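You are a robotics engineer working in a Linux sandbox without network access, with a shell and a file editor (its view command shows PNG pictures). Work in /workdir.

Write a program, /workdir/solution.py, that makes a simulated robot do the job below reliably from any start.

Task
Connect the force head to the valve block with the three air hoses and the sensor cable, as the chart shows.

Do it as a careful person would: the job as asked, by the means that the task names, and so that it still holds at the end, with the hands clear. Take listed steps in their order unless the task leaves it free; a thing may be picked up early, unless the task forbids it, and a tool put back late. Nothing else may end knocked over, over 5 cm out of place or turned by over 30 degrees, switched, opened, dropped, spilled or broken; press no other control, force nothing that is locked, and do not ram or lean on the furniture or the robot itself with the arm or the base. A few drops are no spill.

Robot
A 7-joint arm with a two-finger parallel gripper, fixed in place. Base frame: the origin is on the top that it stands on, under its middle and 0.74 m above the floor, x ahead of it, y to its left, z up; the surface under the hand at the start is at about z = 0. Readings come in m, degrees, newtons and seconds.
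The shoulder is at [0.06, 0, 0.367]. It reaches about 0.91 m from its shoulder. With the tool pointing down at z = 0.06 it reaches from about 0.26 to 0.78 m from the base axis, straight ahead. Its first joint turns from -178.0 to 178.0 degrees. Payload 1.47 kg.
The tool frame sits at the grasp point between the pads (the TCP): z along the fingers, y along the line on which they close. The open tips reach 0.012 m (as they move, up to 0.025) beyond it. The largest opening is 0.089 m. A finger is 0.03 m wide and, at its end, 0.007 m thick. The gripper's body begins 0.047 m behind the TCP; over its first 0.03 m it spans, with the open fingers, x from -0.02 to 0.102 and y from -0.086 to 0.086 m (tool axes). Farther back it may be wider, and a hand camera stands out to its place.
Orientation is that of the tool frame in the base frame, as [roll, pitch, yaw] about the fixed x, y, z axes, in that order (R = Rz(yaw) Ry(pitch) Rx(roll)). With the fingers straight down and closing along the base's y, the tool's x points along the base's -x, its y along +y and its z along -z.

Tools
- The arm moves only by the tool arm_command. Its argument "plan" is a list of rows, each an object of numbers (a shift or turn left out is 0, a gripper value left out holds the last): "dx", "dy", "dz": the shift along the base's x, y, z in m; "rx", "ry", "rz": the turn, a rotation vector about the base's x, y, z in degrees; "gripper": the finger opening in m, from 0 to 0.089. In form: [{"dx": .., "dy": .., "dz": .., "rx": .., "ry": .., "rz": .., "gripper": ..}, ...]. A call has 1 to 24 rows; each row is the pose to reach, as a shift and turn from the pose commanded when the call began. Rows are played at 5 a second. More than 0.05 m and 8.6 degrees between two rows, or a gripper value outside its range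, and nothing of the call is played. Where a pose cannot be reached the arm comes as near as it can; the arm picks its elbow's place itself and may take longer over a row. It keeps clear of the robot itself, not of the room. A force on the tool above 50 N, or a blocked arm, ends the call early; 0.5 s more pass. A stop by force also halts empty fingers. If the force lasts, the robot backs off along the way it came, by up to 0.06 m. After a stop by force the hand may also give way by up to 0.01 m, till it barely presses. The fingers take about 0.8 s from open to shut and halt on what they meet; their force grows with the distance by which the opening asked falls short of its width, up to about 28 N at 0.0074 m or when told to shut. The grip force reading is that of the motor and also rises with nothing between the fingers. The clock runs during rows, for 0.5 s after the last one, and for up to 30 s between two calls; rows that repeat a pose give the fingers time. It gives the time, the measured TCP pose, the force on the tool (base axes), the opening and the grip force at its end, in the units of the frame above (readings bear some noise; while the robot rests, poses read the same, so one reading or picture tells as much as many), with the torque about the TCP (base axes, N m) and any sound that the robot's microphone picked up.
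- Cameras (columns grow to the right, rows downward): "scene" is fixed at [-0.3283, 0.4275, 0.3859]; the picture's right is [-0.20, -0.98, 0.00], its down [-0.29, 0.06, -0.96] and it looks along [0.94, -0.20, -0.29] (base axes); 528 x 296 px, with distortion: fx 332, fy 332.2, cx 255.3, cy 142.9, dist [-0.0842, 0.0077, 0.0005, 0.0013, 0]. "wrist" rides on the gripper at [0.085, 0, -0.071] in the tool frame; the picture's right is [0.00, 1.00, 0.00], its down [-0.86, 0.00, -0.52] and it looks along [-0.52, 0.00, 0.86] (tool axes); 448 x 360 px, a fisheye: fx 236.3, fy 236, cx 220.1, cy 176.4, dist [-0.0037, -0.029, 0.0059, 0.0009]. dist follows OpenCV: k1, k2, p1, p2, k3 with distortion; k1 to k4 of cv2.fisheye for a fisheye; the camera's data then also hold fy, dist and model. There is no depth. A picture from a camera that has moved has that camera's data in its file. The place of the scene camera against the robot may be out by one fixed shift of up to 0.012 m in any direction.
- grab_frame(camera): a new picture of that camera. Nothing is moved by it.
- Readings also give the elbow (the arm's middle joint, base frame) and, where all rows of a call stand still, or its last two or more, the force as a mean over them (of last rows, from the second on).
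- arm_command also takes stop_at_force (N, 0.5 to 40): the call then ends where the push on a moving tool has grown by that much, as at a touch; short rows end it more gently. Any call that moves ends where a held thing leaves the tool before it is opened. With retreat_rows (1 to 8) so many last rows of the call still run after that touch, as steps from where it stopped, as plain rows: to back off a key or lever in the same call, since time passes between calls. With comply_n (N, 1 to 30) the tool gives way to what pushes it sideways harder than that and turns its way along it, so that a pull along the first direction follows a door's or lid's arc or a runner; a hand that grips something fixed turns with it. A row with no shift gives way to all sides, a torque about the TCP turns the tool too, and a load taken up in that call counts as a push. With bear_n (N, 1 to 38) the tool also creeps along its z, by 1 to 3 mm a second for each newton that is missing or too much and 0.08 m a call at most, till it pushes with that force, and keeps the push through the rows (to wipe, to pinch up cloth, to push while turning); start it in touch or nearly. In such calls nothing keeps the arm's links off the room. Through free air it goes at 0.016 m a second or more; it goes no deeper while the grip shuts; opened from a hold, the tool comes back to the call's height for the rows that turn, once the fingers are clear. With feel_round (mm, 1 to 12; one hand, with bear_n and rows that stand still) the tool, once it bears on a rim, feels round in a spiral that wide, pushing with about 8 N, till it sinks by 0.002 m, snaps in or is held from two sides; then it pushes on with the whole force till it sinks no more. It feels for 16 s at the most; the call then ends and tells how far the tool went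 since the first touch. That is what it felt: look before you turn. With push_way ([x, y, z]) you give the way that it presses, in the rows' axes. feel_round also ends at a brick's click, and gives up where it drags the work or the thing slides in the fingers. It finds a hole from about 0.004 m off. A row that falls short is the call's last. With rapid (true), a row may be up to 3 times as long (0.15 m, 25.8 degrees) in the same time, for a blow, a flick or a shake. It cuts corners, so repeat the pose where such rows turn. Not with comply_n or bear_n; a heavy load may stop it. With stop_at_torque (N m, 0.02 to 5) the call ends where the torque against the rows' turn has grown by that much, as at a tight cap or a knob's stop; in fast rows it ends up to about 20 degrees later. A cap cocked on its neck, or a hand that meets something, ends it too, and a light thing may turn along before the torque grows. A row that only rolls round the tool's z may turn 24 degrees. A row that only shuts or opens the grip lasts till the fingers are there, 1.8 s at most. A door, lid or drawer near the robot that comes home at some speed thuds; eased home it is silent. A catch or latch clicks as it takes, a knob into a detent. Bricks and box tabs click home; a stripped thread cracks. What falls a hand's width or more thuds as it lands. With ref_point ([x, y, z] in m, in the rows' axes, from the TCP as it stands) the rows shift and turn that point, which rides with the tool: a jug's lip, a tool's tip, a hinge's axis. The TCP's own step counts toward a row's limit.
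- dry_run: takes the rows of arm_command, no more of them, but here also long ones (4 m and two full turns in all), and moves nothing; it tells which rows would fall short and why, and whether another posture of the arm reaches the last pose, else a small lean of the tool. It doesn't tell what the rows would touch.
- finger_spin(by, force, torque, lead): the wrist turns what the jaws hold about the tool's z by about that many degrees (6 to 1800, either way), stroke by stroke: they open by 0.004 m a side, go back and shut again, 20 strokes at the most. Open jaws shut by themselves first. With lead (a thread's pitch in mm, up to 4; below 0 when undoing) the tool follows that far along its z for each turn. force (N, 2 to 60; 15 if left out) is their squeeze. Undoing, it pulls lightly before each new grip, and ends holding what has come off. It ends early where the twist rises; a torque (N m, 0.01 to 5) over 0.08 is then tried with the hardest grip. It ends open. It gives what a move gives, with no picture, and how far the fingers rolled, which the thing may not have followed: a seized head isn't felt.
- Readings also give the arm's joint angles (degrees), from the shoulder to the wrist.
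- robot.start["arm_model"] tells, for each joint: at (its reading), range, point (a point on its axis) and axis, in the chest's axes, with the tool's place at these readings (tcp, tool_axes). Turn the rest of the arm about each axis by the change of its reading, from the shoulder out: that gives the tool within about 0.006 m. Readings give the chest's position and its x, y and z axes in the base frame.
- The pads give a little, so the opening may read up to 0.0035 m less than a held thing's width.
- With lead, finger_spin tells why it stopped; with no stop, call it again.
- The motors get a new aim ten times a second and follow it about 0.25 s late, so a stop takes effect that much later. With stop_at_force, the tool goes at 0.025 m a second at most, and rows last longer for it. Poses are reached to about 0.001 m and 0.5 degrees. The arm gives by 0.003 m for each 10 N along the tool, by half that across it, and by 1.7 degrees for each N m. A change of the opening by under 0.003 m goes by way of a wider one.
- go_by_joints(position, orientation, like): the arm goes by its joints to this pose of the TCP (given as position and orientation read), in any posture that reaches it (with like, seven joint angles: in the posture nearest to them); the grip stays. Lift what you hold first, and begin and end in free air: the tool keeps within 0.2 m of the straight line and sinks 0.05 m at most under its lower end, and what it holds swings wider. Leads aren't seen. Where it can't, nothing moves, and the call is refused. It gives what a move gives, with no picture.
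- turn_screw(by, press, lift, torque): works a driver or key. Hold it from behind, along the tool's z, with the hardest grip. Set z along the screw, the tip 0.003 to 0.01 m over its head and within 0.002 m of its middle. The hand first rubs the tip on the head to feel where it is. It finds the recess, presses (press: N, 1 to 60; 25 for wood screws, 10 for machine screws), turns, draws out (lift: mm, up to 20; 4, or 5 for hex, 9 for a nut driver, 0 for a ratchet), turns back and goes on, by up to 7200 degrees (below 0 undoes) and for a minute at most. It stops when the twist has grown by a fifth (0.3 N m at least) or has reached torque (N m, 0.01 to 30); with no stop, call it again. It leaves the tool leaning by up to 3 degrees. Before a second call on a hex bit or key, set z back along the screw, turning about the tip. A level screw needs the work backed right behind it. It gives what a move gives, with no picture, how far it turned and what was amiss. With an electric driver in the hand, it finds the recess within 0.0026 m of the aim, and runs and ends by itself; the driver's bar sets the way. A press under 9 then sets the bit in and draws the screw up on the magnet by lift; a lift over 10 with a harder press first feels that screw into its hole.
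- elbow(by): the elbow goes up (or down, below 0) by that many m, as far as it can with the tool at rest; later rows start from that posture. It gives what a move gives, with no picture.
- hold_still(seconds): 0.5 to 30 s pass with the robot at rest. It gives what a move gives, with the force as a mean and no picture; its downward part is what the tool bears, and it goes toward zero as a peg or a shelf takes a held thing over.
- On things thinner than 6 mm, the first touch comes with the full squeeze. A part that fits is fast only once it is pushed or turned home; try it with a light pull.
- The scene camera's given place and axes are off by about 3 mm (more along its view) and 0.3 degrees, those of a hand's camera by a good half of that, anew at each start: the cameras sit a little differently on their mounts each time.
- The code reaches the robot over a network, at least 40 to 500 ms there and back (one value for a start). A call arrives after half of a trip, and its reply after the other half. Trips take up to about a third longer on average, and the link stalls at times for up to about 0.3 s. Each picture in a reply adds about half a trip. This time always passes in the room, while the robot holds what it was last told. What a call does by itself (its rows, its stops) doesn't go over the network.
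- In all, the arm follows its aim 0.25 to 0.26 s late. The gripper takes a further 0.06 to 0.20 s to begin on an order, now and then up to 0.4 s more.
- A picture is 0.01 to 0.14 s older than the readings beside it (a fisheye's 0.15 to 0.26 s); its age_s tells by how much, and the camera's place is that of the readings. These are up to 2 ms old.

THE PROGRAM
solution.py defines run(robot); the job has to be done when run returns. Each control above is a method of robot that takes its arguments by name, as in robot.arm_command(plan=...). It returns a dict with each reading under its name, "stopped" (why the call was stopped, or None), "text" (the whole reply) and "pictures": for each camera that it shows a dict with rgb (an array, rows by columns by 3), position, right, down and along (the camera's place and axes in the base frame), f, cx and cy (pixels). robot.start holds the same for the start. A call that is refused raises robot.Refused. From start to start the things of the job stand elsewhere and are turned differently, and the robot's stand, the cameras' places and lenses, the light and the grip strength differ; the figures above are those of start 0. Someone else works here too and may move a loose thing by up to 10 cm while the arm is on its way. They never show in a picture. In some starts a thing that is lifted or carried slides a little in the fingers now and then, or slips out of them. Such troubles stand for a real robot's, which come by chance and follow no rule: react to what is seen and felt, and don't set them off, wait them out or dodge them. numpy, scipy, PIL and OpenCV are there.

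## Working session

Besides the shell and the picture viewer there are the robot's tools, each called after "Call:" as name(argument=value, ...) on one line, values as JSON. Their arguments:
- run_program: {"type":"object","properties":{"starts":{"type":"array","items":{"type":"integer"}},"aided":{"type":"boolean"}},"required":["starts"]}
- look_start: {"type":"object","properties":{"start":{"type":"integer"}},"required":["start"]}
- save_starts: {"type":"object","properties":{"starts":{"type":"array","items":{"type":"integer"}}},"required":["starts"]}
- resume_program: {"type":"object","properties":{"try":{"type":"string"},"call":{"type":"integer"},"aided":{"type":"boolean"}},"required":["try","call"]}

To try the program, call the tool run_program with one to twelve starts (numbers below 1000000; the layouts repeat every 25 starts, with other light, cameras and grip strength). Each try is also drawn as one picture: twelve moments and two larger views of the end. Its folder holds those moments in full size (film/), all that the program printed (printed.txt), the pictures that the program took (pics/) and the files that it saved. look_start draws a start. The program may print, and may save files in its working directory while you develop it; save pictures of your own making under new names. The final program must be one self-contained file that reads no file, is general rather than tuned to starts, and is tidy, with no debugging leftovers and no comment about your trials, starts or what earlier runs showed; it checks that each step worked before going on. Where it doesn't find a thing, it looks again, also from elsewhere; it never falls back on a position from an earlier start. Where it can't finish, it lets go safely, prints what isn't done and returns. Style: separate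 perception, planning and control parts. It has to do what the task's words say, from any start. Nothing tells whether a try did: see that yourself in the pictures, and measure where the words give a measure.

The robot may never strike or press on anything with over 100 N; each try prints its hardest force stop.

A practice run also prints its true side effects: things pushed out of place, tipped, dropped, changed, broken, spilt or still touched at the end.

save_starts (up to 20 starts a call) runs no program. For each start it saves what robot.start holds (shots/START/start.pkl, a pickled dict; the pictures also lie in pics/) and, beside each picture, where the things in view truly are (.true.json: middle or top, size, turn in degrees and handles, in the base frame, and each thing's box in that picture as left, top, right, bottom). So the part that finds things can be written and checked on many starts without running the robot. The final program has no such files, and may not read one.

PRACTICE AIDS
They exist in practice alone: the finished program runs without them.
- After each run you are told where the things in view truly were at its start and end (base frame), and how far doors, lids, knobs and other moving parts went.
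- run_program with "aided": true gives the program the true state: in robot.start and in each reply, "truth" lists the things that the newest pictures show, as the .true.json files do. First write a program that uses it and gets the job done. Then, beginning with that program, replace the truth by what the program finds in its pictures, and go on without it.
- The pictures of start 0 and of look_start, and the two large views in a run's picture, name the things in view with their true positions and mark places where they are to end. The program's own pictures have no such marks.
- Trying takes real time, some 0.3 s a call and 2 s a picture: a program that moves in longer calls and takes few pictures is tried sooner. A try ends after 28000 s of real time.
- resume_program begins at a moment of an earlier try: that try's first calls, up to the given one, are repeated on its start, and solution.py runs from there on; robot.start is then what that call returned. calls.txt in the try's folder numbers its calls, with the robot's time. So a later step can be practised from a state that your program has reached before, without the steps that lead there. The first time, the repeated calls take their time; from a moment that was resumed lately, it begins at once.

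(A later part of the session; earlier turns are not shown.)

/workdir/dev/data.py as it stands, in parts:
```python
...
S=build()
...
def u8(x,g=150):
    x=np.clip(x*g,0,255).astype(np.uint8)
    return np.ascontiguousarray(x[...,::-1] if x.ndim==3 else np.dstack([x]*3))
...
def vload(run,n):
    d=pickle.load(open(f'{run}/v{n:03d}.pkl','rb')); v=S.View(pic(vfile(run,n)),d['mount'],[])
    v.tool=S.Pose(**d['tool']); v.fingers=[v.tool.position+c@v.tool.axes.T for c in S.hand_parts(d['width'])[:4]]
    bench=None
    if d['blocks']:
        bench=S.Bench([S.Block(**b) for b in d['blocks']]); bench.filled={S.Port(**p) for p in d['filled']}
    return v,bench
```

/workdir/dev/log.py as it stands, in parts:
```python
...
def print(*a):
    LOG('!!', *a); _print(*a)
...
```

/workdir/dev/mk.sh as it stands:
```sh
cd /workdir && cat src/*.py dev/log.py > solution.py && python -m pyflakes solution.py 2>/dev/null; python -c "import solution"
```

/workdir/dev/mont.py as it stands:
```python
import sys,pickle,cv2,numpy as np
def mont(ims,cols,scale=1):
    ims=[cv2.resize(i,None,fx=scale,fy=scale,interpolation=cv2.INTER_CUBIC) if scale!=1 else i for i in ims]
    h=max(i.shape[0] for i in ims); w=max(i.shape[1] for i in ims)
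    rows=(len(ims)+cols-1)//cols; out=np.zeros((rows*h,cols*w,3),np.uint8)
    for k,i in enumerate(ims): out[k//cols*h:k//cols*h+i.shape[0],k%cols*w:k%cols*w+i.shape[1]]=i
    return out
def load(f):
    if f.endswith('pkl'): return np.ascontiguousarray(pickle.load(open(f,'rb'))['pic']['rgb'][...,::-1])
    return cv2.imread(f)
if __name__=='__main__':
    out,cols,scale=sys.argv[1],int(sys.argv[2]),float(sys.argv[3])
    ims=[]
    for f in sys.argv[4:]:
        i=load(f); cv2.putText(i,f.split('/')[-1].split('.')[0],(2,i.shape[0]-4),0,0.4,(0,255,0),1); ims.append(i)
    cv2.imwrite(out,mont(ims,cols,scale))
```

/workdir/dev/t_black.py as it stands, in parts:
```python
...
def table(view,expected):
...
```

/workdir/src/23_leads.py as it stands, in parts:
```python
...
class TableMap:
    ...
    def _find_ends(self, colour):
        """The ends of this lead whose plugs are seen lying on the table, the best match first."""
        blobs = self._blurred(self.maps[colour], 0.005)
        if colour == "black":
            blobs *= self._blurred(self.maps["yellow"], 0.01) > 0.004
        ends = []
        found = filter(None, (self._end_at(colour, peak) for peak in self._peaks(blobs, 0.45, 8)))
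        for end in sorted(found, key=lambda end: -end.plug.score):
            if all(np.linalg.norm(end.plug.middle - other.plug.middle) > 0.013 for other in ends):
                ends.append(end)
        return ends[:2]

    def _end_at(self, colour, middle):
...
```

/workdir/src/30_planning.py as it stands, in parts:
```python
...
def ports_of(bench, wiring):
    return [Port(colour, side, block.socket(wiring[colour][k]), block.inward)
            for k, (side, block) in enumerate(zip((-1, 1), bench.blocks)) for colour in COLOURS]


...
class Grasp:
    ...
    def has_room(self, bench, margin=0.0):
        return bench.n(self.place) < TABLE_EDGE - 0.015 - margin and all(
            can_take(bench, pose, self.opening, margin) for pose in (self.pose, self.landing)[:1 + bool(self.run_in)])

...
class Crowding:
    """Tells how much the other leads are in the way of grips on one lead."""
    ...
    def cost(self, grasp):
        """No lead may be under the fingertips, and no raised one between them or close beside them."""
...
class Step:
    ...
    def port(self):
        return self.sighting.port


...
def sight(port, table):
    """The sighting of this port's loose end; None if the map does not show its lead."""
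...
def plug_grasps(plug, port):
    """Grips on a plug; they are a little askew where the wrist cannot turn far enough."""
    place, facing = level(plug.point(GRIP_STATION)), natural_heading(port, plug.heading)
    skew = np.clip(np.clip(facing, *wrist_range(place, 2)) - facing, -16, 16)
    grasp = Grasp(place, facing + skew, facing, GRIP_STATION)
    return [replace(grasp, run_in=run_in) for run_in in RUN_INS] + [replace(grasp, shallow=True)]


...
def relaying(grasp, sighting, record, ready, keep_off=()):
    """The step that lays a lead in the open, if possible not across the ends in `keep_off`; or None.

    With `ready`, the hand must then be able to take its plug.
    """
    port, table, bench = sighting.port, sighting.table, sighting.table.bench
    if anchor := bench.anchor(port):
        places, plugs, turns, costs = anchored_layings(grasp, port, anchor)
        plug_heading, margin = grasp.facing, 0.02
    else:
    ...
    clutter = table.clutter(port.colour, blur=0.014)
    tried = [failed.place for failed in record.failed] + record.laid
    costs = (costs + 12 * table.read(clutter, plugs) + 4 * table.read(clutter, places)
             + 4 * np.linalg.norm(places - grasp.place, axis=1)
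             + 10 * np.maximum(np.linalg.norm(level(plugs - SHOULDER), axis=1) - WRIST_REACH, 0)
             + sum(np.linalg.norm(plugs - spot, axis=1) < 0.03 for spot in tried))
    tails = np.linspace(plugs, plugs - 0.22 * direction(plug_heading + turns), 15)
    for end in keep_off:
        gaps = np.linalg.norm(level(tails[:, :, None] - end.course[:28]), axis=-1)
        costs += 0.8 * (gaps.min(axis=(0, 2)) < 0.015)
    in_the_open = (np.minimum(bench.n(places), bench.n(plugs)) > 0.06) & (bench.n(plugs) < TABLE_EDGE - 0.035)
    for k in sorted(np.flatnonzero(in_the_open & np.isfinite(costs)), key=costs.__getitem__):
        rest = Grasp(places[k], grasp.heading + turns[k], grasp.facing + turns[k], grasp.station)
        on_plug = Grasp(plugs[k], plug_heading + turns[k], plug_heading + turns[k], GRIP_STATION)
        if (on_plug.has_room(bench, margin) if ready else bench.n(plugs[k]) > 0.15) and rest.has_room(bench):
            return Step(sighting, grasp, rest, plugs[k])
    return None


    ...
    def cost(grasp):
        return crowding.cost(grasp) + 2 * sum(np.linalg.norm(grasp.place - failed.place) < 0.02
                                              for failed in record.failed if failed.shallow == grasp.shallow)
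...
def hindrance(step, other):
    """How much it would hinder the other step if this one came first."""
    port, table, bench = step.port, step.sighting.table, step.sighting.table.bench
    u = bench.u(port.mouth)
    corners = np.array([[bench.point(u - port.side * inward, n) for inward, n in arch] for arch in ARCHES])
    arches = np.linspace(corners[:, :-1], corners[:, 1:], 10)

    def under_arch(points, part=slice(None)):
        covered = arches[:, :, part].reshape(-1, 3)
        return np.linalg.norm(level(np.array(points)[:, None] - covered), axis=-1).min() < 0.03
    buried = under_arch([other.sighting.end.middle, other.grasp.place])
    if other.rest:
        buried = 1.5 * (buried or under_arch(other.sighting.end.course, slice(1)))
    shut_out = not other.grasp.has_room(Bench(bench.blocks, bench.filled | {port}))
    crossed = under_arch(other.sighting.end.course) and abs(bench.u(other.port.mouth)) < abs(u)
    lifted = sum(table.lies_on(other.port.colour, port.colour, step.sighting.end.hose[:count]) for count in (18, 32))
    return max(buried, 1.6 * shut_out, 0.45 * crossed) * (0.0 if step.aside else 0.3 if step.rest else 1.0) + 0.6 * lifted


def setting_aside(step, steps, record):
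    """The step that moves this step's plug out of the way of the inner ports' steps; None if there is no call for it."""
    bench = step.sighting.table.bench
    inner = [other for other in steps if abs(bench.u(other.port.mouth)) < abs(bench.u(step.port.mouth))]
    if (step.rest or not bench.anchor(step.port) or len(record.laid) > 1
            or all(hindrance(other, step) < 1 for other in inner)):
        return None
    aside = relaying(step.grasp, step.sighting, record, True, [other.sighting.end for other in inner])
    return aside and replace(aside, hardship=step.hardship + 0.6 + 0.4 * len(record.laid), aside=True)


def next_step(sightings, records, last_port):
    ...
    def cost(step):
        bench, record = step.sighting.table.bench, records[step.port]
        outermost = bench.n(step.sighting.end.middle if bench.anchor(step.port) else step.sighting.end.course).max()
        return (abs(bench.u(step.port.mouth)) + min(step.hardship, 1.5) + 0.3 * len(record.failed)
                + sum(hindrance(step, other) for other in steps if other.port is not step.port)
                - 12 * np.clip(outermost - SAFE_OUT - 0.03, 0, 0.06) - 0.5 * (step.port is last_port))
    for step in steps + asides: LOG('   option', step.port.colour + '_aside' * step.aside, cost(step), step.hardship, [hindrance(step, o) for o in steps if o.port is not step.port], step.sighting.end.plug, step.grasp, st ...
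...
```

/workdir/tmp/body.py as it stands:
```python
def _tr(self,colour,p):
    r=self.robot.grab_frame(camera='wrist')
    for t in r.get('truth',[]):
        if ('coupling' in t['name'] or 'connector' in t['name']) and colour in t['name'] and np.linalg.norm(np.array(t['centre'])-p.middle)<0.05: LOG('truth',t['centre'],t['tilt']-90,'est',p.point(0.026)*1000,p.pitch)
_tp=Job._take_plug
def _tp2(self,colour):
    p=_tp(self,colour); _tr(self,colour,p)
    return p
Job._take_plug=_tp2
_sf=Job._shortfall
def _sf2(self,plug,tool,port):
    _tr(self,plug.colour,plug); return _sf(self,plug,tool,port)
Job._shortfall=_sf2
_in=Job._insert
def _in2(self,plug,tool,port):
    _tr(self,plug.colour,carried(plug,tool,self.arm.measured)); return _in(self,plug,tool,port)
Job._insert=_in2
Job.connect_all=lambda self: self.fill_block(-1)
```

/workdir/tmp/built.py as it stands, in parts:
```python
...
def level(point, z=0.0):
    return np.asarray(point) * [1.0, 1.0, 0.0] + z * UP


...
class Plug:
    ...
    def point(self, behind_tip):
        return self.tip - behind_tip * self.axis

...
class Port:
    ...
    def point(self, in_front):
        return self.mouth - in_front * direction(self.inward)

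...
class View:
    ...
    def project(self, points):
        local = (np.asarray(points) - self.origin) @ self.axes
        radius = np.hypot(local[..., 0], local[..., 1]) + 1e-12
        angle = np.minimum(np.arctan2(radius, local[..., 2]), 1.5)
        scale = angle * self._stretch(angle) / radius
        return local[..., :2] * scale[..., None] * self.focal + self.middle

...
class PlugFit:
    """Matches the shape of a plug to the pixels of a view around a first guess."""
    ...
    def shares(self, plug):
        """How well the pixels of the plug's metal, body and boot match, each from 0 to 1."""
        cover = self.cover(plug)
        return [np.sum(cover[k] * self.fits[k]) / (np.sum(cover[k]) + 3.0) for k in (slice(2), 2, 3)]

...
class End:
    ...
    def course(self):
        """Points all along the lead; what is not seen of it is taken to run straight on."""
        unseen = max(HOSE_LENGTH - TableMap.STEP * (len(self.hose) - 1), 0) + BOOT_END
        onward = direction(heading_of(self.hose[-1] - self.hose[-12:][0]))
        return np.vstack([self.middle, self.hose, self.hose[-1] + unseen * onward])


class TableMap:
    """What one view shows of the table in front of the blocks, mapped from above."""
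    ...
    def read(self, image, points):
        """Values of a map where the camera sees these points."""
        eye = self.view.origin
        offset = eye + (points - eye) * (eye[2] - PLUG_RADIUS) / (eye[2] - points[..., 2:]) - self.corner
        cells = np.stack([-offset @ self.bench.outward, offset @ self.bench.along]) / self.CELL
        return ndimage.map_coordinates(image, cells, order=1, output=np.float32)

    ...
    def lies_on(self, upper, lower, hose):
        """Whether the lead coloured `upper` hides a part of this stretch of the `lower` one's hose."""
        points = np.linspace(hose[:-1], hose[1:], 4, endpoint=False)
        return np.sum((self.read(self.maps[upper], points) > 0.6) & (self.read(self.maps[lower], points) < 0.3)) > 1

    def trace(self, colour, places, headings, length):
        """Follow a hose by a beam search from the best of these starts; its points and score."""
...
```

View /workdir/tmp/m.png

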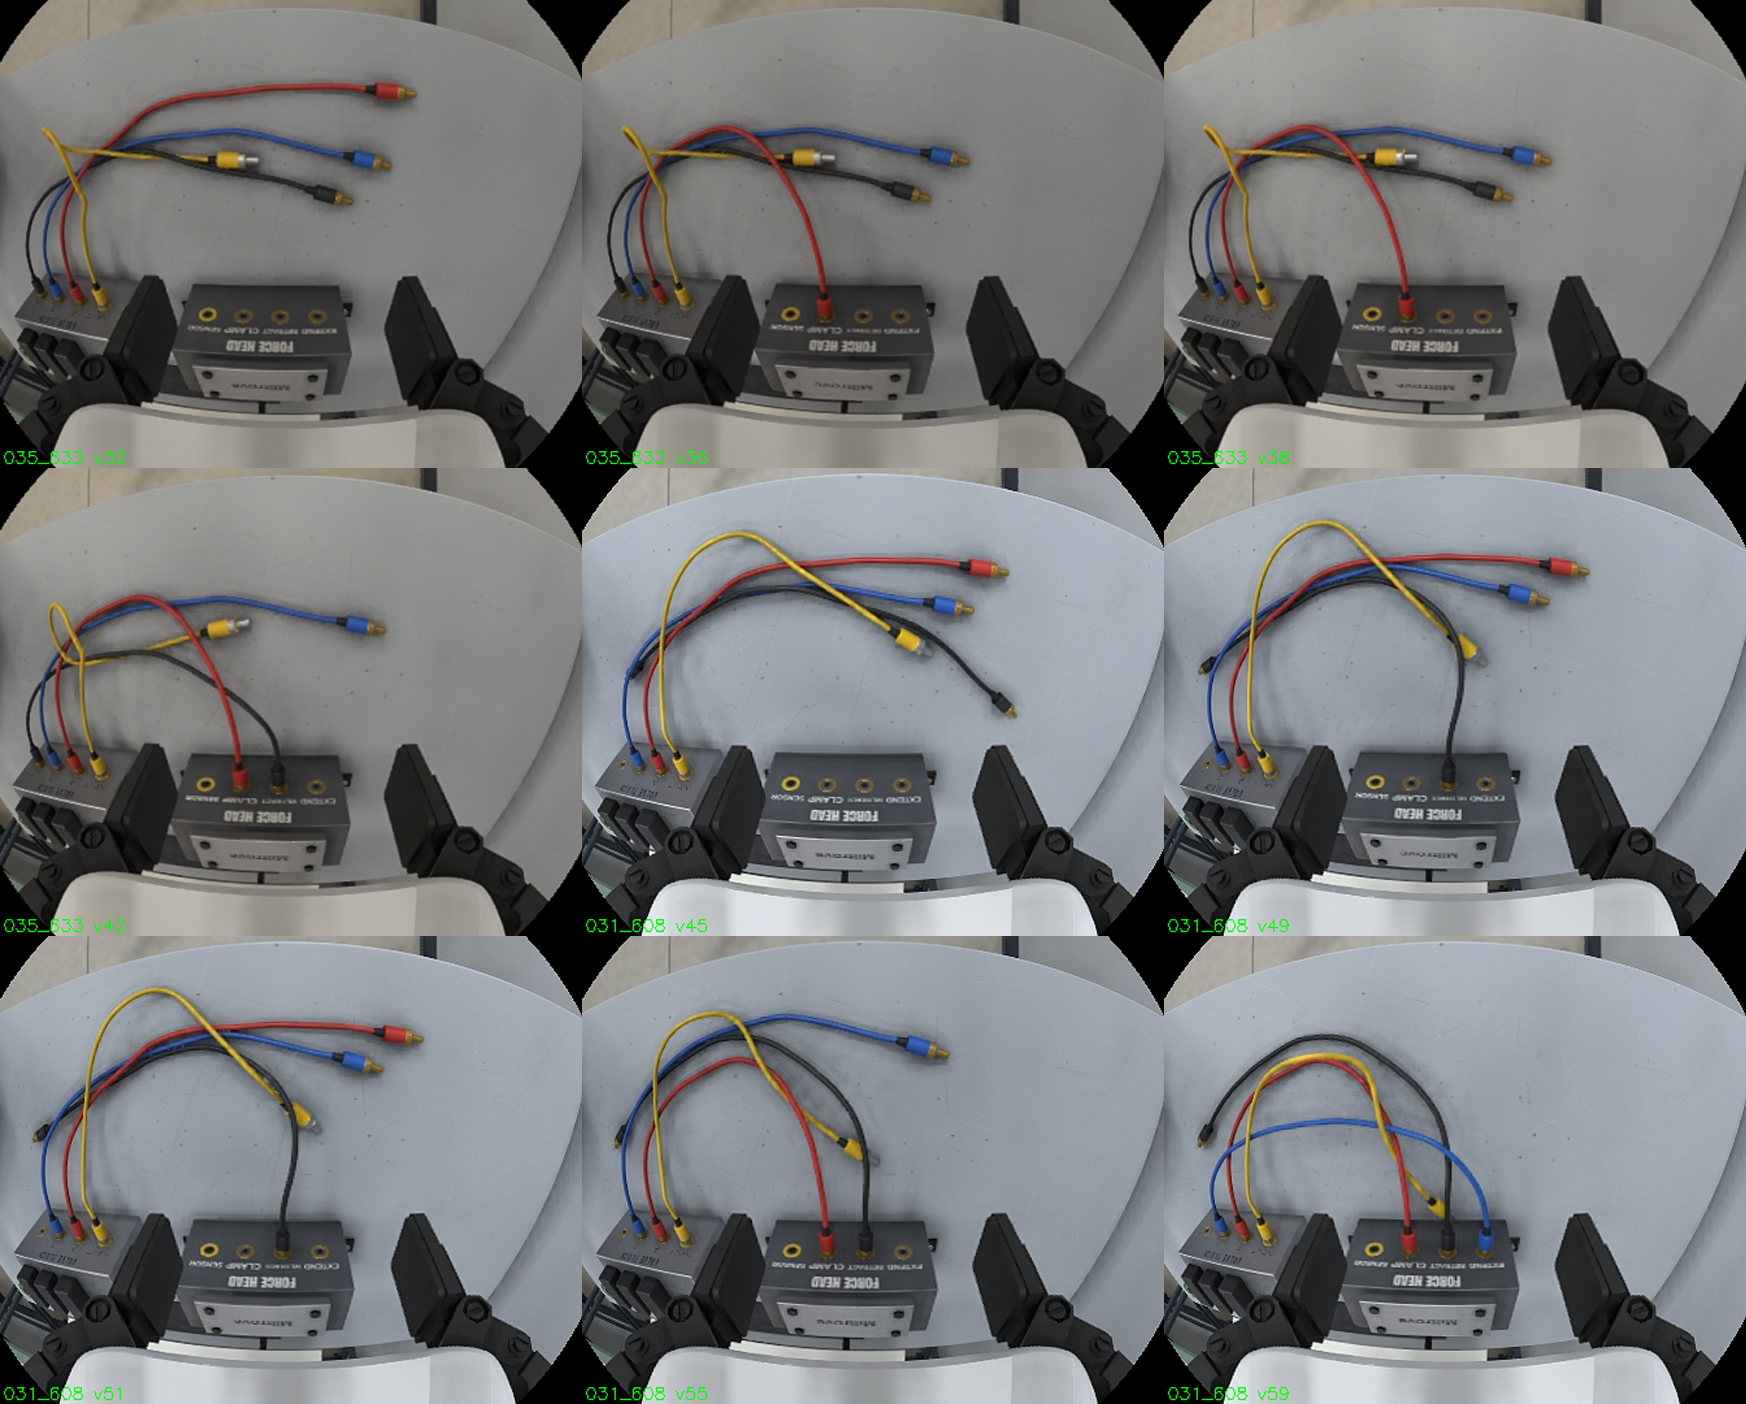

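```bash
cd /workdir && python - <<'EOF'
p='src/30_planning.py'; s=open(p).read()
def rep(a,b):
    global s
    assert s.count(a)==1,(s.count(a),a)
    s=s.replace(a,b)
rep("""        gaps = np.linalg.norm(level(tails[:, :, None] - end.course[:28]), axis=-1)
        costs += 0.8 * (gaps.min(axis=(0, 2)) < 0.015)
""","""        gaps = np.linalg.norm(level(tails[:, :, None] - end.course[:24]), axis=-1).min(axis=(0, 2))
        costs += np.where(gaps < 0.015, np.inf, 20 * np.maximum(0.04 - gaps, 0))
""")
rep("if possible not across the ends in","and not across the ends in")
rep("""    lifted = sum(table.lies_on(other.port.colour, port.colour, step.sighting.end.hose[:count]) for count in (18, 32))
    return max(buried, 1.6 * shut_out, 0.45 * crossed) * (0.0 if step.aside else 0.3 if step.rest else 1.0) + 0.6 * lifted
""","""    lifted = [0.6 * table.lies_on(other.port.colour, port.colour, step.sighting.end.hose[:count]) for count in (18, 32)]
    if step.aside:
        return lifted[0]
    return max(buried, 1.6 * shut_out, 0.45 * crossed) * (0.3 if step.rest else 1.0) + sum(lifted)
""")
open(p,'w').write(s)
EOF
cat > tmp/p.py <<'EOF'
import sys; sys.path.insert(0,'dev')
from data import *
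W={'yellow':[0,3],'red':[1,2],'blue':[2,0],'black':[3,1]}
v,bench=vload('runs/035_start633',32); M=S.TableMap(v,bench)
p=[p for p in S.ports_of(bench,W) if p.side==1 and p.colour=='yellow'][0]
s=S.sight(p,M); C=S.Crowding(M,'yellow')
for g in S.plug_grasps(s.end.plug,p): print(g.run_in,g.shallow,round(g.heading),round(g.facing),g.has_room(bench),round(C.cost(g),2),round(g.effort,2))
EOF
python tmp/p.py; V=1 python dev/t_step.py 3 1.3 035_633:32:1 031_608:45:1 035_614:55:1 035_614:60:1 035_627:43:1 031_609:38:1
```

```text
0.0 False 39 44 True 4.92 0.0
-0.008 False 39 44 True 3.05 0.2
0.01 False 39 44 True 8.89 0.21
0.02 False 39 44 True 13.05 0.27
0.03 False 39 44 True 15.33 0.33
0.04 False 39 44 True 15.04 0.39
0.05 False 39 44 True 13.98 0.45
0.06 False 39 44 True 11.49 0.51
0.0 True 39 44 True 3.76 0.8
   option yellow 2.77 2.33 [0.00 0.00 1.20] P(0.43 0.39 h44) G(0.278 0.274 t0 h33 s221 r0) G(0.475 0.401 t0 h21 s221 r0)
   option red 1.61 0.0 [1.50 0.00 0.00] P(0.48 0.55 h45) G(0.481 0.542 t0 h45 s35 r0) None
   option blue 3.15 0.0 [1.50 0.45 1.00] P(0.52 0.48 h35) G(0.518 0.481 t0 h35 s35 r0) None
   option black 2.71 0.0 [2.10 0.45 0.00] P(0.52 0.43 h28) G(0.518 0.428 t0 h28 s35 r0) None
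   option black_aside 0.76 0.6 [0.00 0.00 0.00] P(0.52 0.43 h28) G(0.518 0.428 t0 h28 s35 r0) G(0.384 0.492 t0 h36 s35 r0)
035_633:32:1 -> ('black', 'G(0.518 0.428 t0 h28 s35 r0)', 'G(0.384 0.492 t0 h36 s35 r0)', np.float32(0.6)) 2.2 1.5
   option yellow 0.87 0.8 [0.00 0.00 0.00] P(0.50 0.45 h13) G(0.500 0.445 t0 h13 s35 r0)shallow G(0.563 0.512 t7 h9 s35 r0)
   option red 1.16 0.0 [1.05 0.00 0.00] P(0.50 0.55 h43) G(0.495 0.543 t0 h43 s35 r0) None
   option blue 5.60 1.5253358e-17 [2.70 1.05 1.65] P(0.50 0.49 h38) G(0.500 0.492 t0 h38 s35 r0) None
   option black 1.66 0.0 [1.05 0.45 0.00] P(0.64 0.48 h7) G(0.634 0.476 t14 h7 s35 r0) None
031_608:45:1 -> ('yellow', 'G(0.500 0.445 t0 h13 s35 r0)shallow', 'G(0.563 0.512 t7 h9 s35 r0)', np.float32(0.8)) 2.1 1.1
   option yellow 1.92 0.65 [1.20] P(0.71 0.23 h-9) G(0.710 0.234 t14 h-9 s35 r60) None
   option blue 1.77 0.52 [1.05] P(0.72 0.21 h-23) G(0.714 0.213 t7 h-23 s35 r50) None
   option blue_aside 1.32 1.12 [0.00] P(0.72 0.21 h-23) G(0.714 0.213 t7 h-23 s35 r50) G(0.746 0.192 t7 h-9 s35 r0)
035_614:55:1 -> ('blue', 'G(0.714 0.213 t7 h-23 s35 r50)', 'G(0.746 0.192 t7 h-9 s35 r0)', np.float32(1.12)) 1.2 0.8
   option yellow 1.72 0.45000473 [1.20] P(0.67 0.26 h-21) G(0.663 0.263 t0 h-21 s35 r50) None
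   option blue 2.13 0.33180654 [1.60] P(0.67 0.24 h-39) G(0.662 0.240 t0 h-39 s35 r30) None
   option blue_aside 1.13 0.93180656 [0.00] P(0.67 0.24 h-39) G(0.662 0.240 t0 h-39 s35 r30) G(0.729 0.200 t0 h-15 s35 r0)
035_614:60:1 -> ('blue', 'G(0.662 0.240 t0 h-39 s35 r30)', 'G(0.729 0.200 t0 h-15 s35 r0)', np.float32(0.93)) 1.1 0.7
   option red 1.76 0.45 [1.20] P(0.73 0.33 h-10) G(0.725 0.328 t20 h-10 s35 r40) None
   option blue 2.13 1.4829397 [0.45] P(0.71 0.34 h7) G(0.702 0.344 t20 h7 s35 r60) None
   option blue_aside 1.70 2.0829396 [0.00] P(0.71 0.34 h7) G(0.702 0.344 t20 h7 s35 r60) G(0.723 0.256 t7 h-9 s35 r0)
035_627:43:1 -> ('blue', 'G(0.702 0.344 t20 h7 s35 r60)', 'G(0.723 0.256 t7 h-9 s35 r0)', np.float32(2.08)) 1.2 0.7
   option red 1.31 0.00027531385 [1.20] P(0.73 0.31 h-11) G(0.730 0.315 t14 h-11 s35 r0) None
   option blue 1.73 0.8 [0.73] P(0.68 0.34 h5) G(0.677 0.337 t0 h5 s35 r0)shallow G(0.723 0.254 t7 h-9 s35 r0)
031_609:38:1 -> ('red', 'G(0.730 0.315 t14 h-11 s35 r0)', 'None', np.float32(0.0)) 1.3 0.6
```

View /workdir/tmp/m.png

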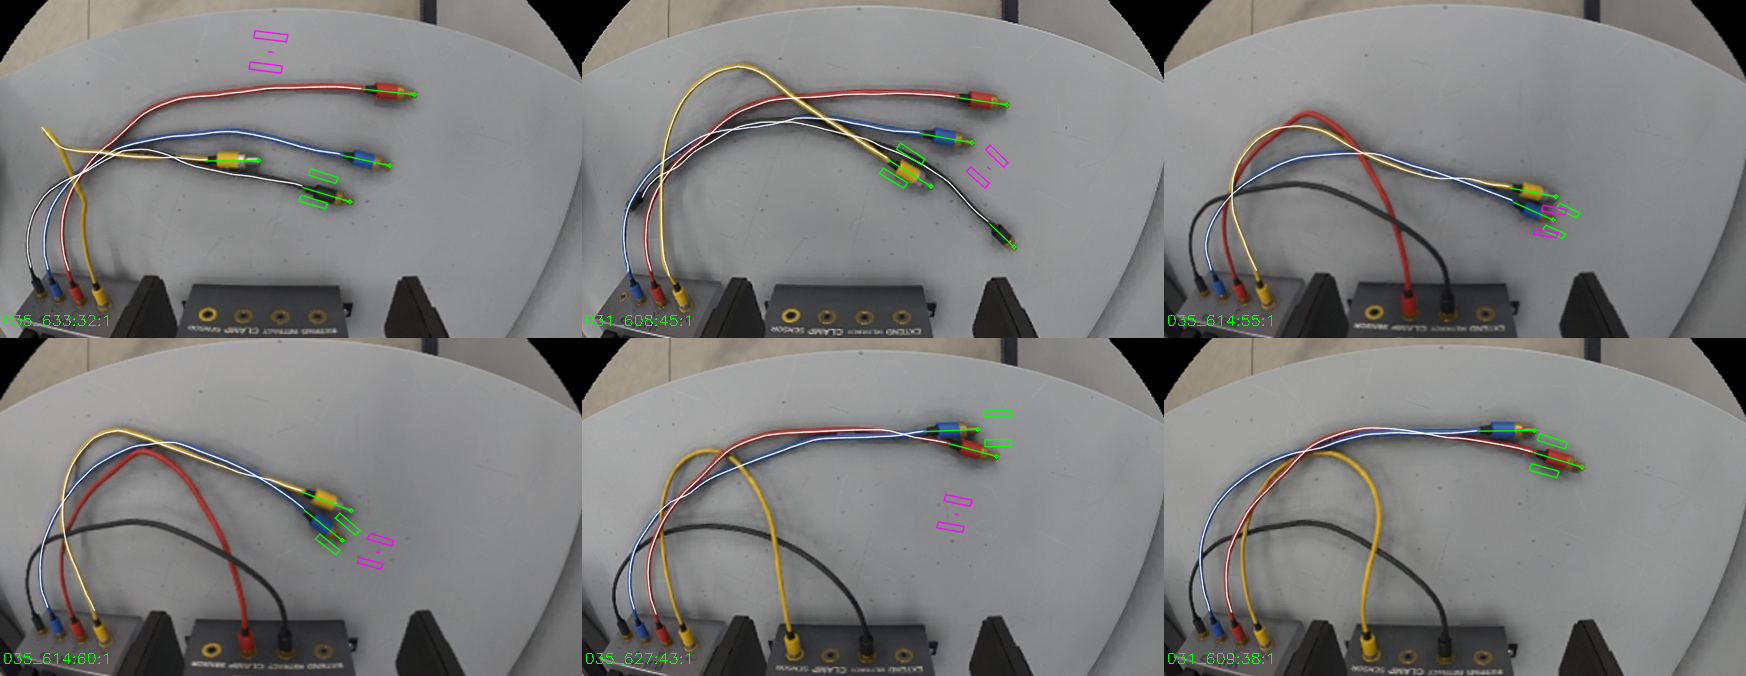

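```bash
cd /workdir && cat >> tmp/p.py <<'EOF'
for c in S.COLOURS: print(c,[(e.plug.middle,round(e.plug.score,2)) for e in M.ends[c]])
EOF
python tmp/p.py | tail -4; python - <<'EOF'
p='/workdir/src/30_planning.py'; s=open(p).read()
def rep(a,b):
    global s
    assert s.count(a)==1,(s.count(a),a)
    s=s.replace(a,b)
rep("hardship=step.hardship + 0.6 + 0.4 * len(record.laid), aside=True","hardship=step.hardship, aside=True")
rep("""                + sum(hindrance(step, other) for other in steps if other.port is not step.port)
""","""                + step.aside * (0.6 + 0.4 * len(record.laid))
                + sum(hindrance(step, other) for other in steps if other.port is not step.port)
""")
open(p,'w').write(s)
p='/workdir/src/23_leads.py'; s=open(p).read()
rep("        return ends[:2]\n","        return ends[:2 - sum(port.colour == colour for port in self.bench.filled)]\n")
open(p,'w').write(s)
EOF
python tmp/p.py; V=1 python dev/t_step.py 3 1.3 035_633:32:1 035_627:43:1 | grep -v option;  python dev/res.py 035_614:55
```

```text
yellow [(array([0.4296, 0.3884, 0.0075]), np.float64(0.49))]
red [(array([0.4845, 0.5455, 0.0075]), np.float64(0.55))]
blue [(array([0.522 , 0.4837, 0.0075]), np.float64(0.62))]
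black [(array([0.5224, 0.4304, 0.0075]), np.float64(0.73)), (array([0.4505, 0.3939, 0.0075]), np.float64(0.54))]
0.0 False 39 44 True 3.76 0.0
-0.008 False 39 44 True 2.58 0.2
0.01 False 39 44 True 6.83 0.21
0.02 False 39 44 True 9.74 0.27
0.03 False 39 44 True 11.28 0.33
0.04 False 39 44 True 12.13 0.39
0.05 False 39 44 True 11.46 0.45
0.06 False 39 44 True 10.02 0.51
0.0 True 39 44 True 0.8 0.8
yellow [(array([0.4296, 0.3884, 0.0075]), np.float64(0.49))]
red [(array([0.4845, 0.5455, 0.0075]), np.float64(0.55))]
blue [(array([0.522 , 0.4837, 0.0075]), np.float64(0.62))]
black [(array([0.5224, 0.4304, 0.0075]), np.float64(0.73))]
035_633:32:1 -> ('black', 'G(0.518 0.428 t0 h28 s35 r0)', 'G(0.384 0.492 t0 h36 s35 r0)', np.float32(0.0)) 2.1 1.3
035_627:43:1 -> ('red', 'G(0.725 0.328 t20 h-10 s35 r40)', 'None', np.float32(0.45)) 1.4 0.7
resume at call 296 297 683.0 s grab_frame
```

Call:
resume_program(try="035_start614", call=296)

```text
start 614: the program ran to its end; ended at 795 s after 59 calls; force stops 0; side effects: none; picture: runs/041_start614/film.png
truly, at the start (base frame, m): red air hose middle [0.398, 0.332, 0.004]; red coupling middle [0.654, 0.369, 0.007], turned 95.0 degrees; red coupling middle [0.143, 0.294, 0.007], turned 94.0 degrees; blue air hose middle [0.353, 0.191, 0.005]; blue coupling middle [0.606, 0.142, 0.008], turned 164.0 degrees; blue coupling middle [0.098, 0.229, 0.007], turned 72.0 degrees; yellow sensor cable middle [0.563, 0.165, 0.003]; yellow connector middle [0.821, 0.181, 0.007], turned 94.0 degrees; yellow connector middle [0.306, 0.147, 0.007], turned 94.0 degrees; black air hose middle [0.556, 0.281, 0.004]; black coupling middle [0.814, 0.277, 0.007], turned 85.0 degrees; black coupling middle [0.298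, 0.286, 0.007], turned 85.0 degrees
truly, at the end (base frame, m): red air hose middle [0.473, 0.242, 0.029]; red coupling middle [0.589, 0.117, 0.055], turned -19.0 degrees; red coupling middle [0.361, 0.117, 0.055], turned 0.0 degrees; blue air hose middle [0.493, 0.214, 0.031]; blue coupling middle [0.672, 0.117, 0.055], turned 3.0 degrees; blue coupling middle [0.319, 0.117, 0.054], turned -3.0 degrees; yellow sensor cable middle [0.476, 0.23, 0.03]; yellow connector middle [0.547, 0.117, 0.055], turned 180.0 degrees; yellow connector middle [0.403, 0.117, 0.055], turned -180.0 degrees; black air hose middle [0.45, 0.219, 0.042]; black coupling middle [0.63, 0.117, 0.055], turned -161.0 degrees; black coupling middle [0.277, 0.117, 0.055], turned 59.0 degrees
Done: all four leads are connected as the chart shows.
```

```bash
cd /workdir && cut -c1-200 runs/041_start614/log.txt | grep -v sits; python dev/res.py 035_633:32
```

```text
t684 v1    option yellow 1.90 0.63 [1.20] Plug([0.72 0.23 0.0075] h-8.8 s0.52) G(0.710 0.234 t14 h-9 st0.035 f-9 r50) None
t684 v1    option blue 1.17 0.52 [0.45] Plug([0.72 0.21 0.0075] h-23.9 s0.56) G(0.714 0.213 t7 h-24 st0.035 f-24 r50) None
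t684 v1    option blue_aside 1.32 0.52 [0.0000] Plug([0.72 0.21 0.0075] h-23.9 s0.56) G(0.714 0.213 t7 h-24 st0.035 f-24 r50) G(0.746 0.192 t7 h-9 st0.035 f-9 r0)
t684 v1 plan blue 1  G(0.714 0.213 t7 h-24 st0.035 f-24 r50) None
t690 v2 seen G(0.715 0.213 t7 h-23 st0.035 f-23 r40) 0.46 [13.20 51.10 9.50 72.60 -15.50 52.50 -127.90]
t696 v2 down 0.16 7.00 [-0.90 -1.40 -0.60]
t701 v3 astride -17.61 0 1.15
t707 v4 astride 0.31 0 0.74
t710 v4 grip [0.70 0.22 0.0283] 0.0155
t715 v5 held [-0.40 -0.59 0.81] 0 -0.31 0.80 0.0161 [20.00 47.30 -4.10 81.40 -4.30 53.50 -70.40]
t722 v5 short 1.13 -0.70 0.0161
t723 v5 out 19.94
t728 v5 felt 9.87 [0.46 -9.87 -0.16]
t732 v5 pushed 0.0197 True [1.02 -19.65 -0.80] 4.40
t740 v6    option yellow 0.35 0.28 [] Plug([0.73 0.23 0.0075] h9.9 s0.45) G(0.724 0.227 t7 h10 st0.035 f10 r10) None
t740 v6 plan yellow 1  G(0.724 0.227 t7 h10 st0.035 f10 r10) None
t745 v7 seen G(0.724 0.228 t7 h9 st0.035 f9 r30) 0.40 [7.50 54.00 18.50 69.20 -19.30 53.20 -161.50]
t752 v7 down -0.14 7.00 [0.50 1.30 0.30]
t756 v8 astride 2.16 0 0.42
t759 v8 grip [0.72 0.23 0.0283] 0.0149
t765 v9 held [-0.0783 -0.25 0.16] 0 1.54 0.52 0.0149 [25.60 27.70 -4.80 115.50 -7.80 40.00 -62.40]
t771 v9 short 0.78 -1.30 0.0149
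t772 v9 out 19.63
t777 v9 felt 9.47 [0.49 -9.47 0.30]
t781 v9 pushed 0.0197 True [0.93 -19.73 0.51] 5.90
t795 v11 !! Done: all four leads are connected as the chart shows.
resume at call 159 160 356.1 s grab_frame
```

Call:
resume_program(try="035_start633", call=159)

```text
start 633: the program ran to its end; ended at 635 s after 130 calls; force stops 0; side effects: none; picture: runs/042_start633/film.png
truly, at the start (base frame, m): red air hose middle [0.365, 0.435, 0.004]; red coupling middle [0.159, 0.28, 0.007], turned 123.0 degrees; blue air hose middle [0.399, 0.383, 0.004]; blue coupling middle [0.613, 0.527, 0.008], turned 42.0 degrees; blue coupling middle [0.187, 0.236, 0.007], turned 115.0 degrees; yellow sensor cable middle [0.415, 0.263, 0.003]; yellow connector middle [0.552, 0.481, 0.013], turned 106.0 degrees; yellow connector middle [0.28, 0.043, 0.007], turned 146.0 degrees; black air hose middle [0.45, 0.296, 0.005]; black coupling middle [0.635, 0.476, 0.007], turned 124.0 degrees; black coupling middle [0.267, 0.115, 0.007], turned 140.0 degrees
truly, at the end (base frame, m): red air hose middle [0.377, 0.294, 0.028]; red coupling middle [0.546, 0.287, 0.055], turned -120.0 degrees; red coupling middle [0.385, 0.126, 0.055], turned 104.0 degrees; blue air hose middle [0.411, 0.291, 0.031]; blue coupling middle [0.605, 0.346, 0.055], turned -118.0 degrees; blue coupling middle [0.355, 0.096, 0.055], turned 98.0 degrees; yellow sensor cable middle [0.377, 0.292, 0.045]; yellow connector middle [0.516, 0.257, 0.055], turned -134.0 degrees; yellow connector middle [0.414, 0.156, 0.055], turned -135.0 degrees; black air hose middle [0.382, 0.26, 0.027]; black coupling middle [0.575, 0.317, 0.055], turned -110.0 degrees; black coupling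 middle [0.325, 0.067, 0.055], turned 99.0 degrees
Done: all four leads are connected as the chart shows.
```

```bash
cd /workdir && cut -c1-200 runs/042_start633/log.txt | grep -E "option|plan|!!|carried|grip|down"; python dev/res.py 031_608:45
```

```text
t359 v1    option yellow 2.07 0.80 [0.0000 0.0000 1.20] Plug([0.43 0.39 0.0075] h43.9 s0.49) G(0.426 0.385 t0 h39 st0.035 f44 r0)shallow G(0.586 0.482 t7 h-4 st0.035 f0 r0)
t359 v1    option red 1.61 0.0000 [1.50 0.0000 0.0000] Plug([0.49 0.55 0.0075] h45.3 s0.55) G(0.481 0.542 t0 h45 st0.035 f45 r0) None
t359 v1    option blue 3.15 0.0000 [1.50 0.45 1.00] Plug([0.53 0.49 0.0075] h34.9 s0.63) G(0.518 0.481 t0 h35 st0.035 f35 r0) None
t359 v1    option black 2.71 0.0000 [2.10 0.45 0.0000] Plug([0.53 0.43 0.0075] h27.4 s0.70) G(0.518 0.429 t0 h27 st0.035 f27 r0) None
t359 v1    option black_aside 0.76 0.0000 [0.0000 0.0000 0.0000] Plug([0.53 0.43 0.0075] h27.4 s0.70) G(0.518 0.429 t0 h27 st0.035 f27 r0) G(0.384 0.492 t0 h36 st0.035 f36 r0)
t359 v1 plan black 1 aside G(0.518 0.429 t0 h27 st0.035 f27 r0) G(0.384 0.492 t0 h36 st0.035 f36 r0)
t372 v2 down 0.20 0.0000 [-0.10 -1.00 1.10]
t378 v3 grip [0.52 0.43 0.0255] 0.0158
t391 v3 carried True False 0.384 0.492 0.045 h36 [0.30 0.10 -0.80] 0.0158 True
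t400 v4    option yellow 0.0720 0.0000 [0.0000 0.0000 0.0000] Plug([0.43 0.39 0.0075] h49.0 s0.40) G(0.421 0.382 t0 h40 st0.035 f49 r0) None
t400 v4    option red 1.71 0.0000 [1.00 0.0000 0.60] Plug([0.48 0.54 0.0075] h44.6 s0.57) G(0.474 0.537 t0 h45 st0.035 f45 r0) None
t400 v4    option blue 2.70 0.0000 [1.00 0.45 1.05] Plug([0.52 0.48 0.0075] h35.6 s0.64) G(0.509 0.477 t0 h36 st0.035 f36 r0) None
t400 v4    option black 0.80 0.72 [0.30 0.14 0.0000] Plug([0.39 0.52 0.0075] h76.1 s0.70) G(0.378 0.471 t0 h-115 st0.077 f76 r0) G(0.483 0.402 t0 h-167 st0.077 f24 r0)
t400 v4 plan yellow 1  G(0.421 0.382 t0 h40 st0.035 f49 r0) None
t412 v5 down 0.20 0.0000 [-0.70 0.60 0.50]
t418 v6 grip [0.42 0.38 0.0255] 0.0149
t446 v8    option red 1.31 0.0000 [0.0000 1.20] Plug([0.48 0.54 0.0075] h44.5 s0.55) G(0.474 0.537 t0 h44 st0.035 f44 r0) None
t446 v8    option blue 1.70 0.0000 [0.45 1.05] Plug([0.52 0.48 0.0075] h35.5 s0.63) G(0.509 0.477 t0 h36 st0.035 f36 r0) None
t446 v8    option black 0.87 1.09 [0.14 0.0000] Plug([0.39 0.52 0.0075] h77.1 s0.73) G(0.381 0.473 t0 h-115 st0.077 f76 r0) G(0.483 0.402 t0 h-167 st0.077 f24 r0)
t446 v8 plan black 1  G(0.381 0.473 t0 h-115 st0.077 f76 r0) G(0.483 0.402 t0 h-167 st0.077 f24 r0)
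t459 v9 down 0.40 0.0000 [0.40 -0.10 1.40]
t462 v9 grip [0.38 0.48 0.0255] 0.0055
t476 v9 carried True False 0.483 0.402 0.045 h-167 [0.0000 0.0000 0.10] 0.0055 False
t486 v10    option red 0.11 0.0000 [0.0000 0.0000] Plug([0.48 0.54 0.0075] h44.3 s0.55) G(0.474 0.538 t0 h44 st0.035 f44 r0) None
t486 v10    option blue 2.25 0.0000 [1.05 1.00] Plug([0.51 0.48 0.0075] h34.2 s0.64) G(0.501 0.473 t0 h34 st0.035 f34 r0) None
t486 v10    option black 0.30 0.20 [0.45 0.0000] Plug([0.53 0.41 0.0075] h13.9 s0.73) G(0.520 0.410 t0 h14 st0.035 f14 r-8) None
t486 v10 plan red 1  G(0.474 0.538 t0 h44 st0.035 f44 r0) None
t498 v11 down 0.10 0.0000 [-0.60 0.0000 -0.20]
t504 v12 grip [0.47 0.54 0.0261] 0.0152
t532 v14    option blue 1.20 0.0000 [1.00] Plug([0.51 0.48 0.0075] h34.3 s0.62) G(0.501 0.474 t0 h34 st0.035 f34 r0) None
t532 v14    option black 0.35 0.20 [0.0000] Plug([0.53 0.41 0.0075] h13.7 s0.72) G(0.519 0.410 t0 h14 st0.035 f14 r-8) None
t532 v14 plan black 1  G(0.519 0.410 t0 h14 st0.035 f14 r-8) None
t545 v15 down 0.30 0.0000 [-0.40 0.30 1.00]
t551 v16 grip [0.52 0.41 0.0253] 0.0153
t580 v18    option blue 0.20 0.0000 [] Plug([0.51 0.48 0.0075] h34.0 s0.62) G(0.501 0.474 t0 h34 st0.035 f34 r0) None
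t580 v18 plan blue 1  G(0.501 0.474 t0 h34 st0.035 f34 r0) None
t591 v19 down 0.1000 0.0000 [0.20 0.0000 0.60]
t598 v20 grip [0.50 0.48 0.0270] 0.0155
t635 v23 !! Done: all four leads are connected as the chart shows.
resume at call 209 210 487.6 s grab_frame
```

Call:
resume_program(try="031_start608", call=209)

```text
start 608: the program ran to its end; ended at 786 s after 145 calls; force stops 0; side effects: none; picture: runs/043_start608/film.png
truly, at the start (base frame, m): red air hose middle [0.365, 0.435, 0.004]; red coupling middle [0.571, 0.59, 0.007], turned 123.0 degrees; red coupling middle [0.159, 0.28, 0.007], turned 123.0 degrees; blue air hose middle [0.399, 0.383, 0.004]; blue coupling middle [0.613, 0.527, 0.008], turned 42.0 degrees; blue coupling middle [0.187, 0.236, 0.007], turned 115.0 degrees; yellow sensor cable middle [0.415, 0.263, 0.003]; yellow connector middle [0.552, 0.481, 0.013], turned 106.0 degrees; yellow connector middle [0.28, 0.043, 0.007], turned 146.0 degrees; black air hose middle [0.45, 0.296, 0.005]; black coupling middle [0.635, 0.476, 0.007], turned 124.0 degrees; black coupling middle [0.267, 0.115, 0.007], turned 140.0 degrees
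truly, at the end (base frame, m): red air hose middle [0.377, 0.296, 0.031]; red coupling middle [0.546, 0.287, 0.055], turned -129.0 degrees; red coupling middle [0.385, 0.126, 0.055], turned 126.0 degrees; blue air hose middle [0.411, 0.291, 0.032]; blue coupling middle [0.605, 0.346, 0.055], turned -129.0 degrees; blue coupling middle [0.355, 0.097, 0.055], turned 130.0 degrees; yellow sensor cable middle [0.384, 0.307, 0.027]; yellow connector middle [0.516, 0.257, 0.055], turned 46.0 degrees; yellow connector middle [0.413, 0.157, 0.055], turned 45.0 degrees; black air hose middle [0.381, 0.26, 0.029]; black coupling middle [0.575, 0.317, 0.055], turned -129.0 degrees; black coupling middle [0.325, 0.067, 0.055], turned 154.0 degrees
Trouble with the black lead's plug on the near block: it cannot be taken where it was seen.
Done: all four leads are connected as the chart shows.
```

```bash
cd /workdir && cut -c1-200 runs/043_start608/log.txt | grep -E "plan|!!|carried|grip|down"; sh dev/mk.sh; grep -h "!! Trouble" runs/0{24,31,35}_start*/log.txt | sed 's/.*block: //' | cut -c1-70 | sort | uniq -c
```

```text
t491 v1 plan black -1  G(0.532 0.461 t0 h-156 st0.035 f-156 r-8) None
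t499 v2 !! Trouble with the black lead's plug on the near block: it cannot be taken where it was seen.
t505 v3 plan black -1  G(0.571 0.473 t0 h-173 st0.077 f-173 r0) G(0.580 0.432 t0 h-158 st0.077 f-158 r0)
t521 v4 down 0.30 0.0000 [-0.20 -0.20 0.30]
t524 v4 grip [0.57 0.47 0.0252] 0.0053
t533 v4 carried True False 0.580 0.432 0.045 h-158 [-0.50 0.10 -0.20] 0.0053 False
t543 v5 plan black -1  G(0.262 0.168 t0 h-116 st0.035 f-116 r0) None
t555 v6 down 0.30 0.0000 [-0.50 -0.10 -0.10]
t561 v7 grip [0.26 0.16 0.0253] 0.0150
t592 v9 plan yellow 1  G(0.504 0.377 t0 h-17 st0.035 f-17 r20) None
t603 v10 down 0.1000 0.0000 [-1.20 0.80 0.20]
t610 v11 grip [0.51 0.38 0.0281] 0.0149
t638 v13 plan red 1  G(0.495 0.543 t0 h43 st0.035 f43 r0) None
t650 v14 down 0.30 0.0000 [-1.00 -0.20 -0.40]
t656 v15 grip [0.50 0.55 0.0258] 0.0151
t686 v17 plan black 1  G(0.533 0.422 t0 h26 st0.035 f26 r-8) None
t697 v18 down 0.1000 0.0000 [-0.10 1.00 -0.40]
t702 v19 grip [0.54 0.42 0.0261] 0.0156
t731 v21 plan blue 1  G(0.499 0.492 t0 h38 st0.035 f38 r0) None
t742 v22 down 0.20 0.0000 [0.20 0.30 0.70]
t749 v23 grip [0.50 0.49 0.0254] 0.0148
t786 v26 !! Done: all four leads are connected as the chart shows.
      1 a move was stopped: stopped in row 3: the force on the tool passed its
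      1 a move was stopped: stopped in row 5: the force on the tool passed its
      2 a move was stopped: stopped in row 7: the held thing left the tool; th
      3 a move was stopped: stopped in row 8: the held thing left the tool; th
      2 a move was stopped: stopped in row 9: the held thing left the tool; th
     12 it cannot be taken where it was seen.
     36 the fingers came down on something.
      4 the fingers did not close on it alone.
     14 the hose caught on something.
      2 the plug did not come to lie between the fingers.
      3 the plug did not go into its socket.
      1 the plug sits badly in the fingers.
```

```bash
cd /workdir && nproc && cat > dev/t_falseblack.py <<'EOF'
from data import *
import glob,sys,re
from multiprocessing import Pool
cv2.setNumThreads(1)
def one(a):
    d,n=a
    v,bench=vload(d,n)
    keep=set(bench.filled)
    M=S.TableMap(v,bench); out=[]
    for e in M.ends['black']:
        f=S.PlugFit(v,M.fits,M.usable,e.plug,0.05); sh=f.shares(e.plug)
        oth=[o.plug for c in ('yellow','red','blue') for o in M.ends[c]]
        ov=[min([np.linalg.norm(e.plug.point(s)[None]-np.array([o.point(t) for t in np.linspace(0.005,0.05,20)]),axis=1).min() for o in oth]+[1]) for s in (0.008,0.016,0.03)]
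        # does the hose go on ahead of the tip?
        ahead,sc=M.trace('black',e.plug.point(0.0)[None],[e.plug.heading],0.06)
        px=v.project(e.plug.middle).astype(int); im=u8(v.rgb); im=cv2.copyMakeBorder(im,40,40,40,40,0)[px[1]:px[1]+80,px[0]:px[0]+80]
        out.append((d[-12:-9]+'_'+d[-3:],n,e.plug.score,sh,ov,sc,im))
    return out
J=[]
for d in sorted(glob.glob('/workdir/runs/03[15]_start*')+glob.glob('/workdir/runs/043_start*')):
    J+=[(d,int(m[1])) for l in open(d+'/log.txt') if (m:=re.match(r't\d+ v(\d+) plan',l))][:14]
with Pool(int(os.environ.get('P',4))) as p: R=sum(p.map(one,J),[])
pickle.dump(R,open('/workdir/tmp/fb.pkl','wb')); print(len(J),len(R))
EOF
time OMP_NUM_THREADS=1 python dev/t_falseblack.py && cat > tmp/p.py <<'EOF'
import sys; sys.path.insert(0,'dev')
from data import *
R=pickle.load(open('tmp/fb.pkl','rb'))
R=[r for r in R if r[2]<0.45 or min(r[4])<0.014 or r[3][0]<0.5]
R.sort(key=lambda r:min(r[4])); print(len(R))
ims=[]
for r in R[:60]:
    im=cv2.resize(r[6],None,fx=2.1,fy=2.1,interpolation=cv2.INTER_CUBIC)
    cv2.putText(im,f'{r[0]}:{r[1]} s{r[2]:.2f}',(1,10),0,0.38,(0,255,0),1)
    cv2.putText(im,'m%.2f b%.2f a%.1f'%(r[3][0],r[3][1],r[5]),(1,150),0,0.38,(0,255,0),1)
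    cv2.putText(im,' '.join('%.0f'%(x*1000) for x in r[4]),(1,163),0,0.38,(0,255,0),1); ims.append(im)
cv2.imwrite('tmp/m.png',mont(ims,10,1))
EOF
python tmp/p.py
```

```text
2
313 368
129
real	4m14.507s
user	8m0.103s
sys	0m18.033s
```

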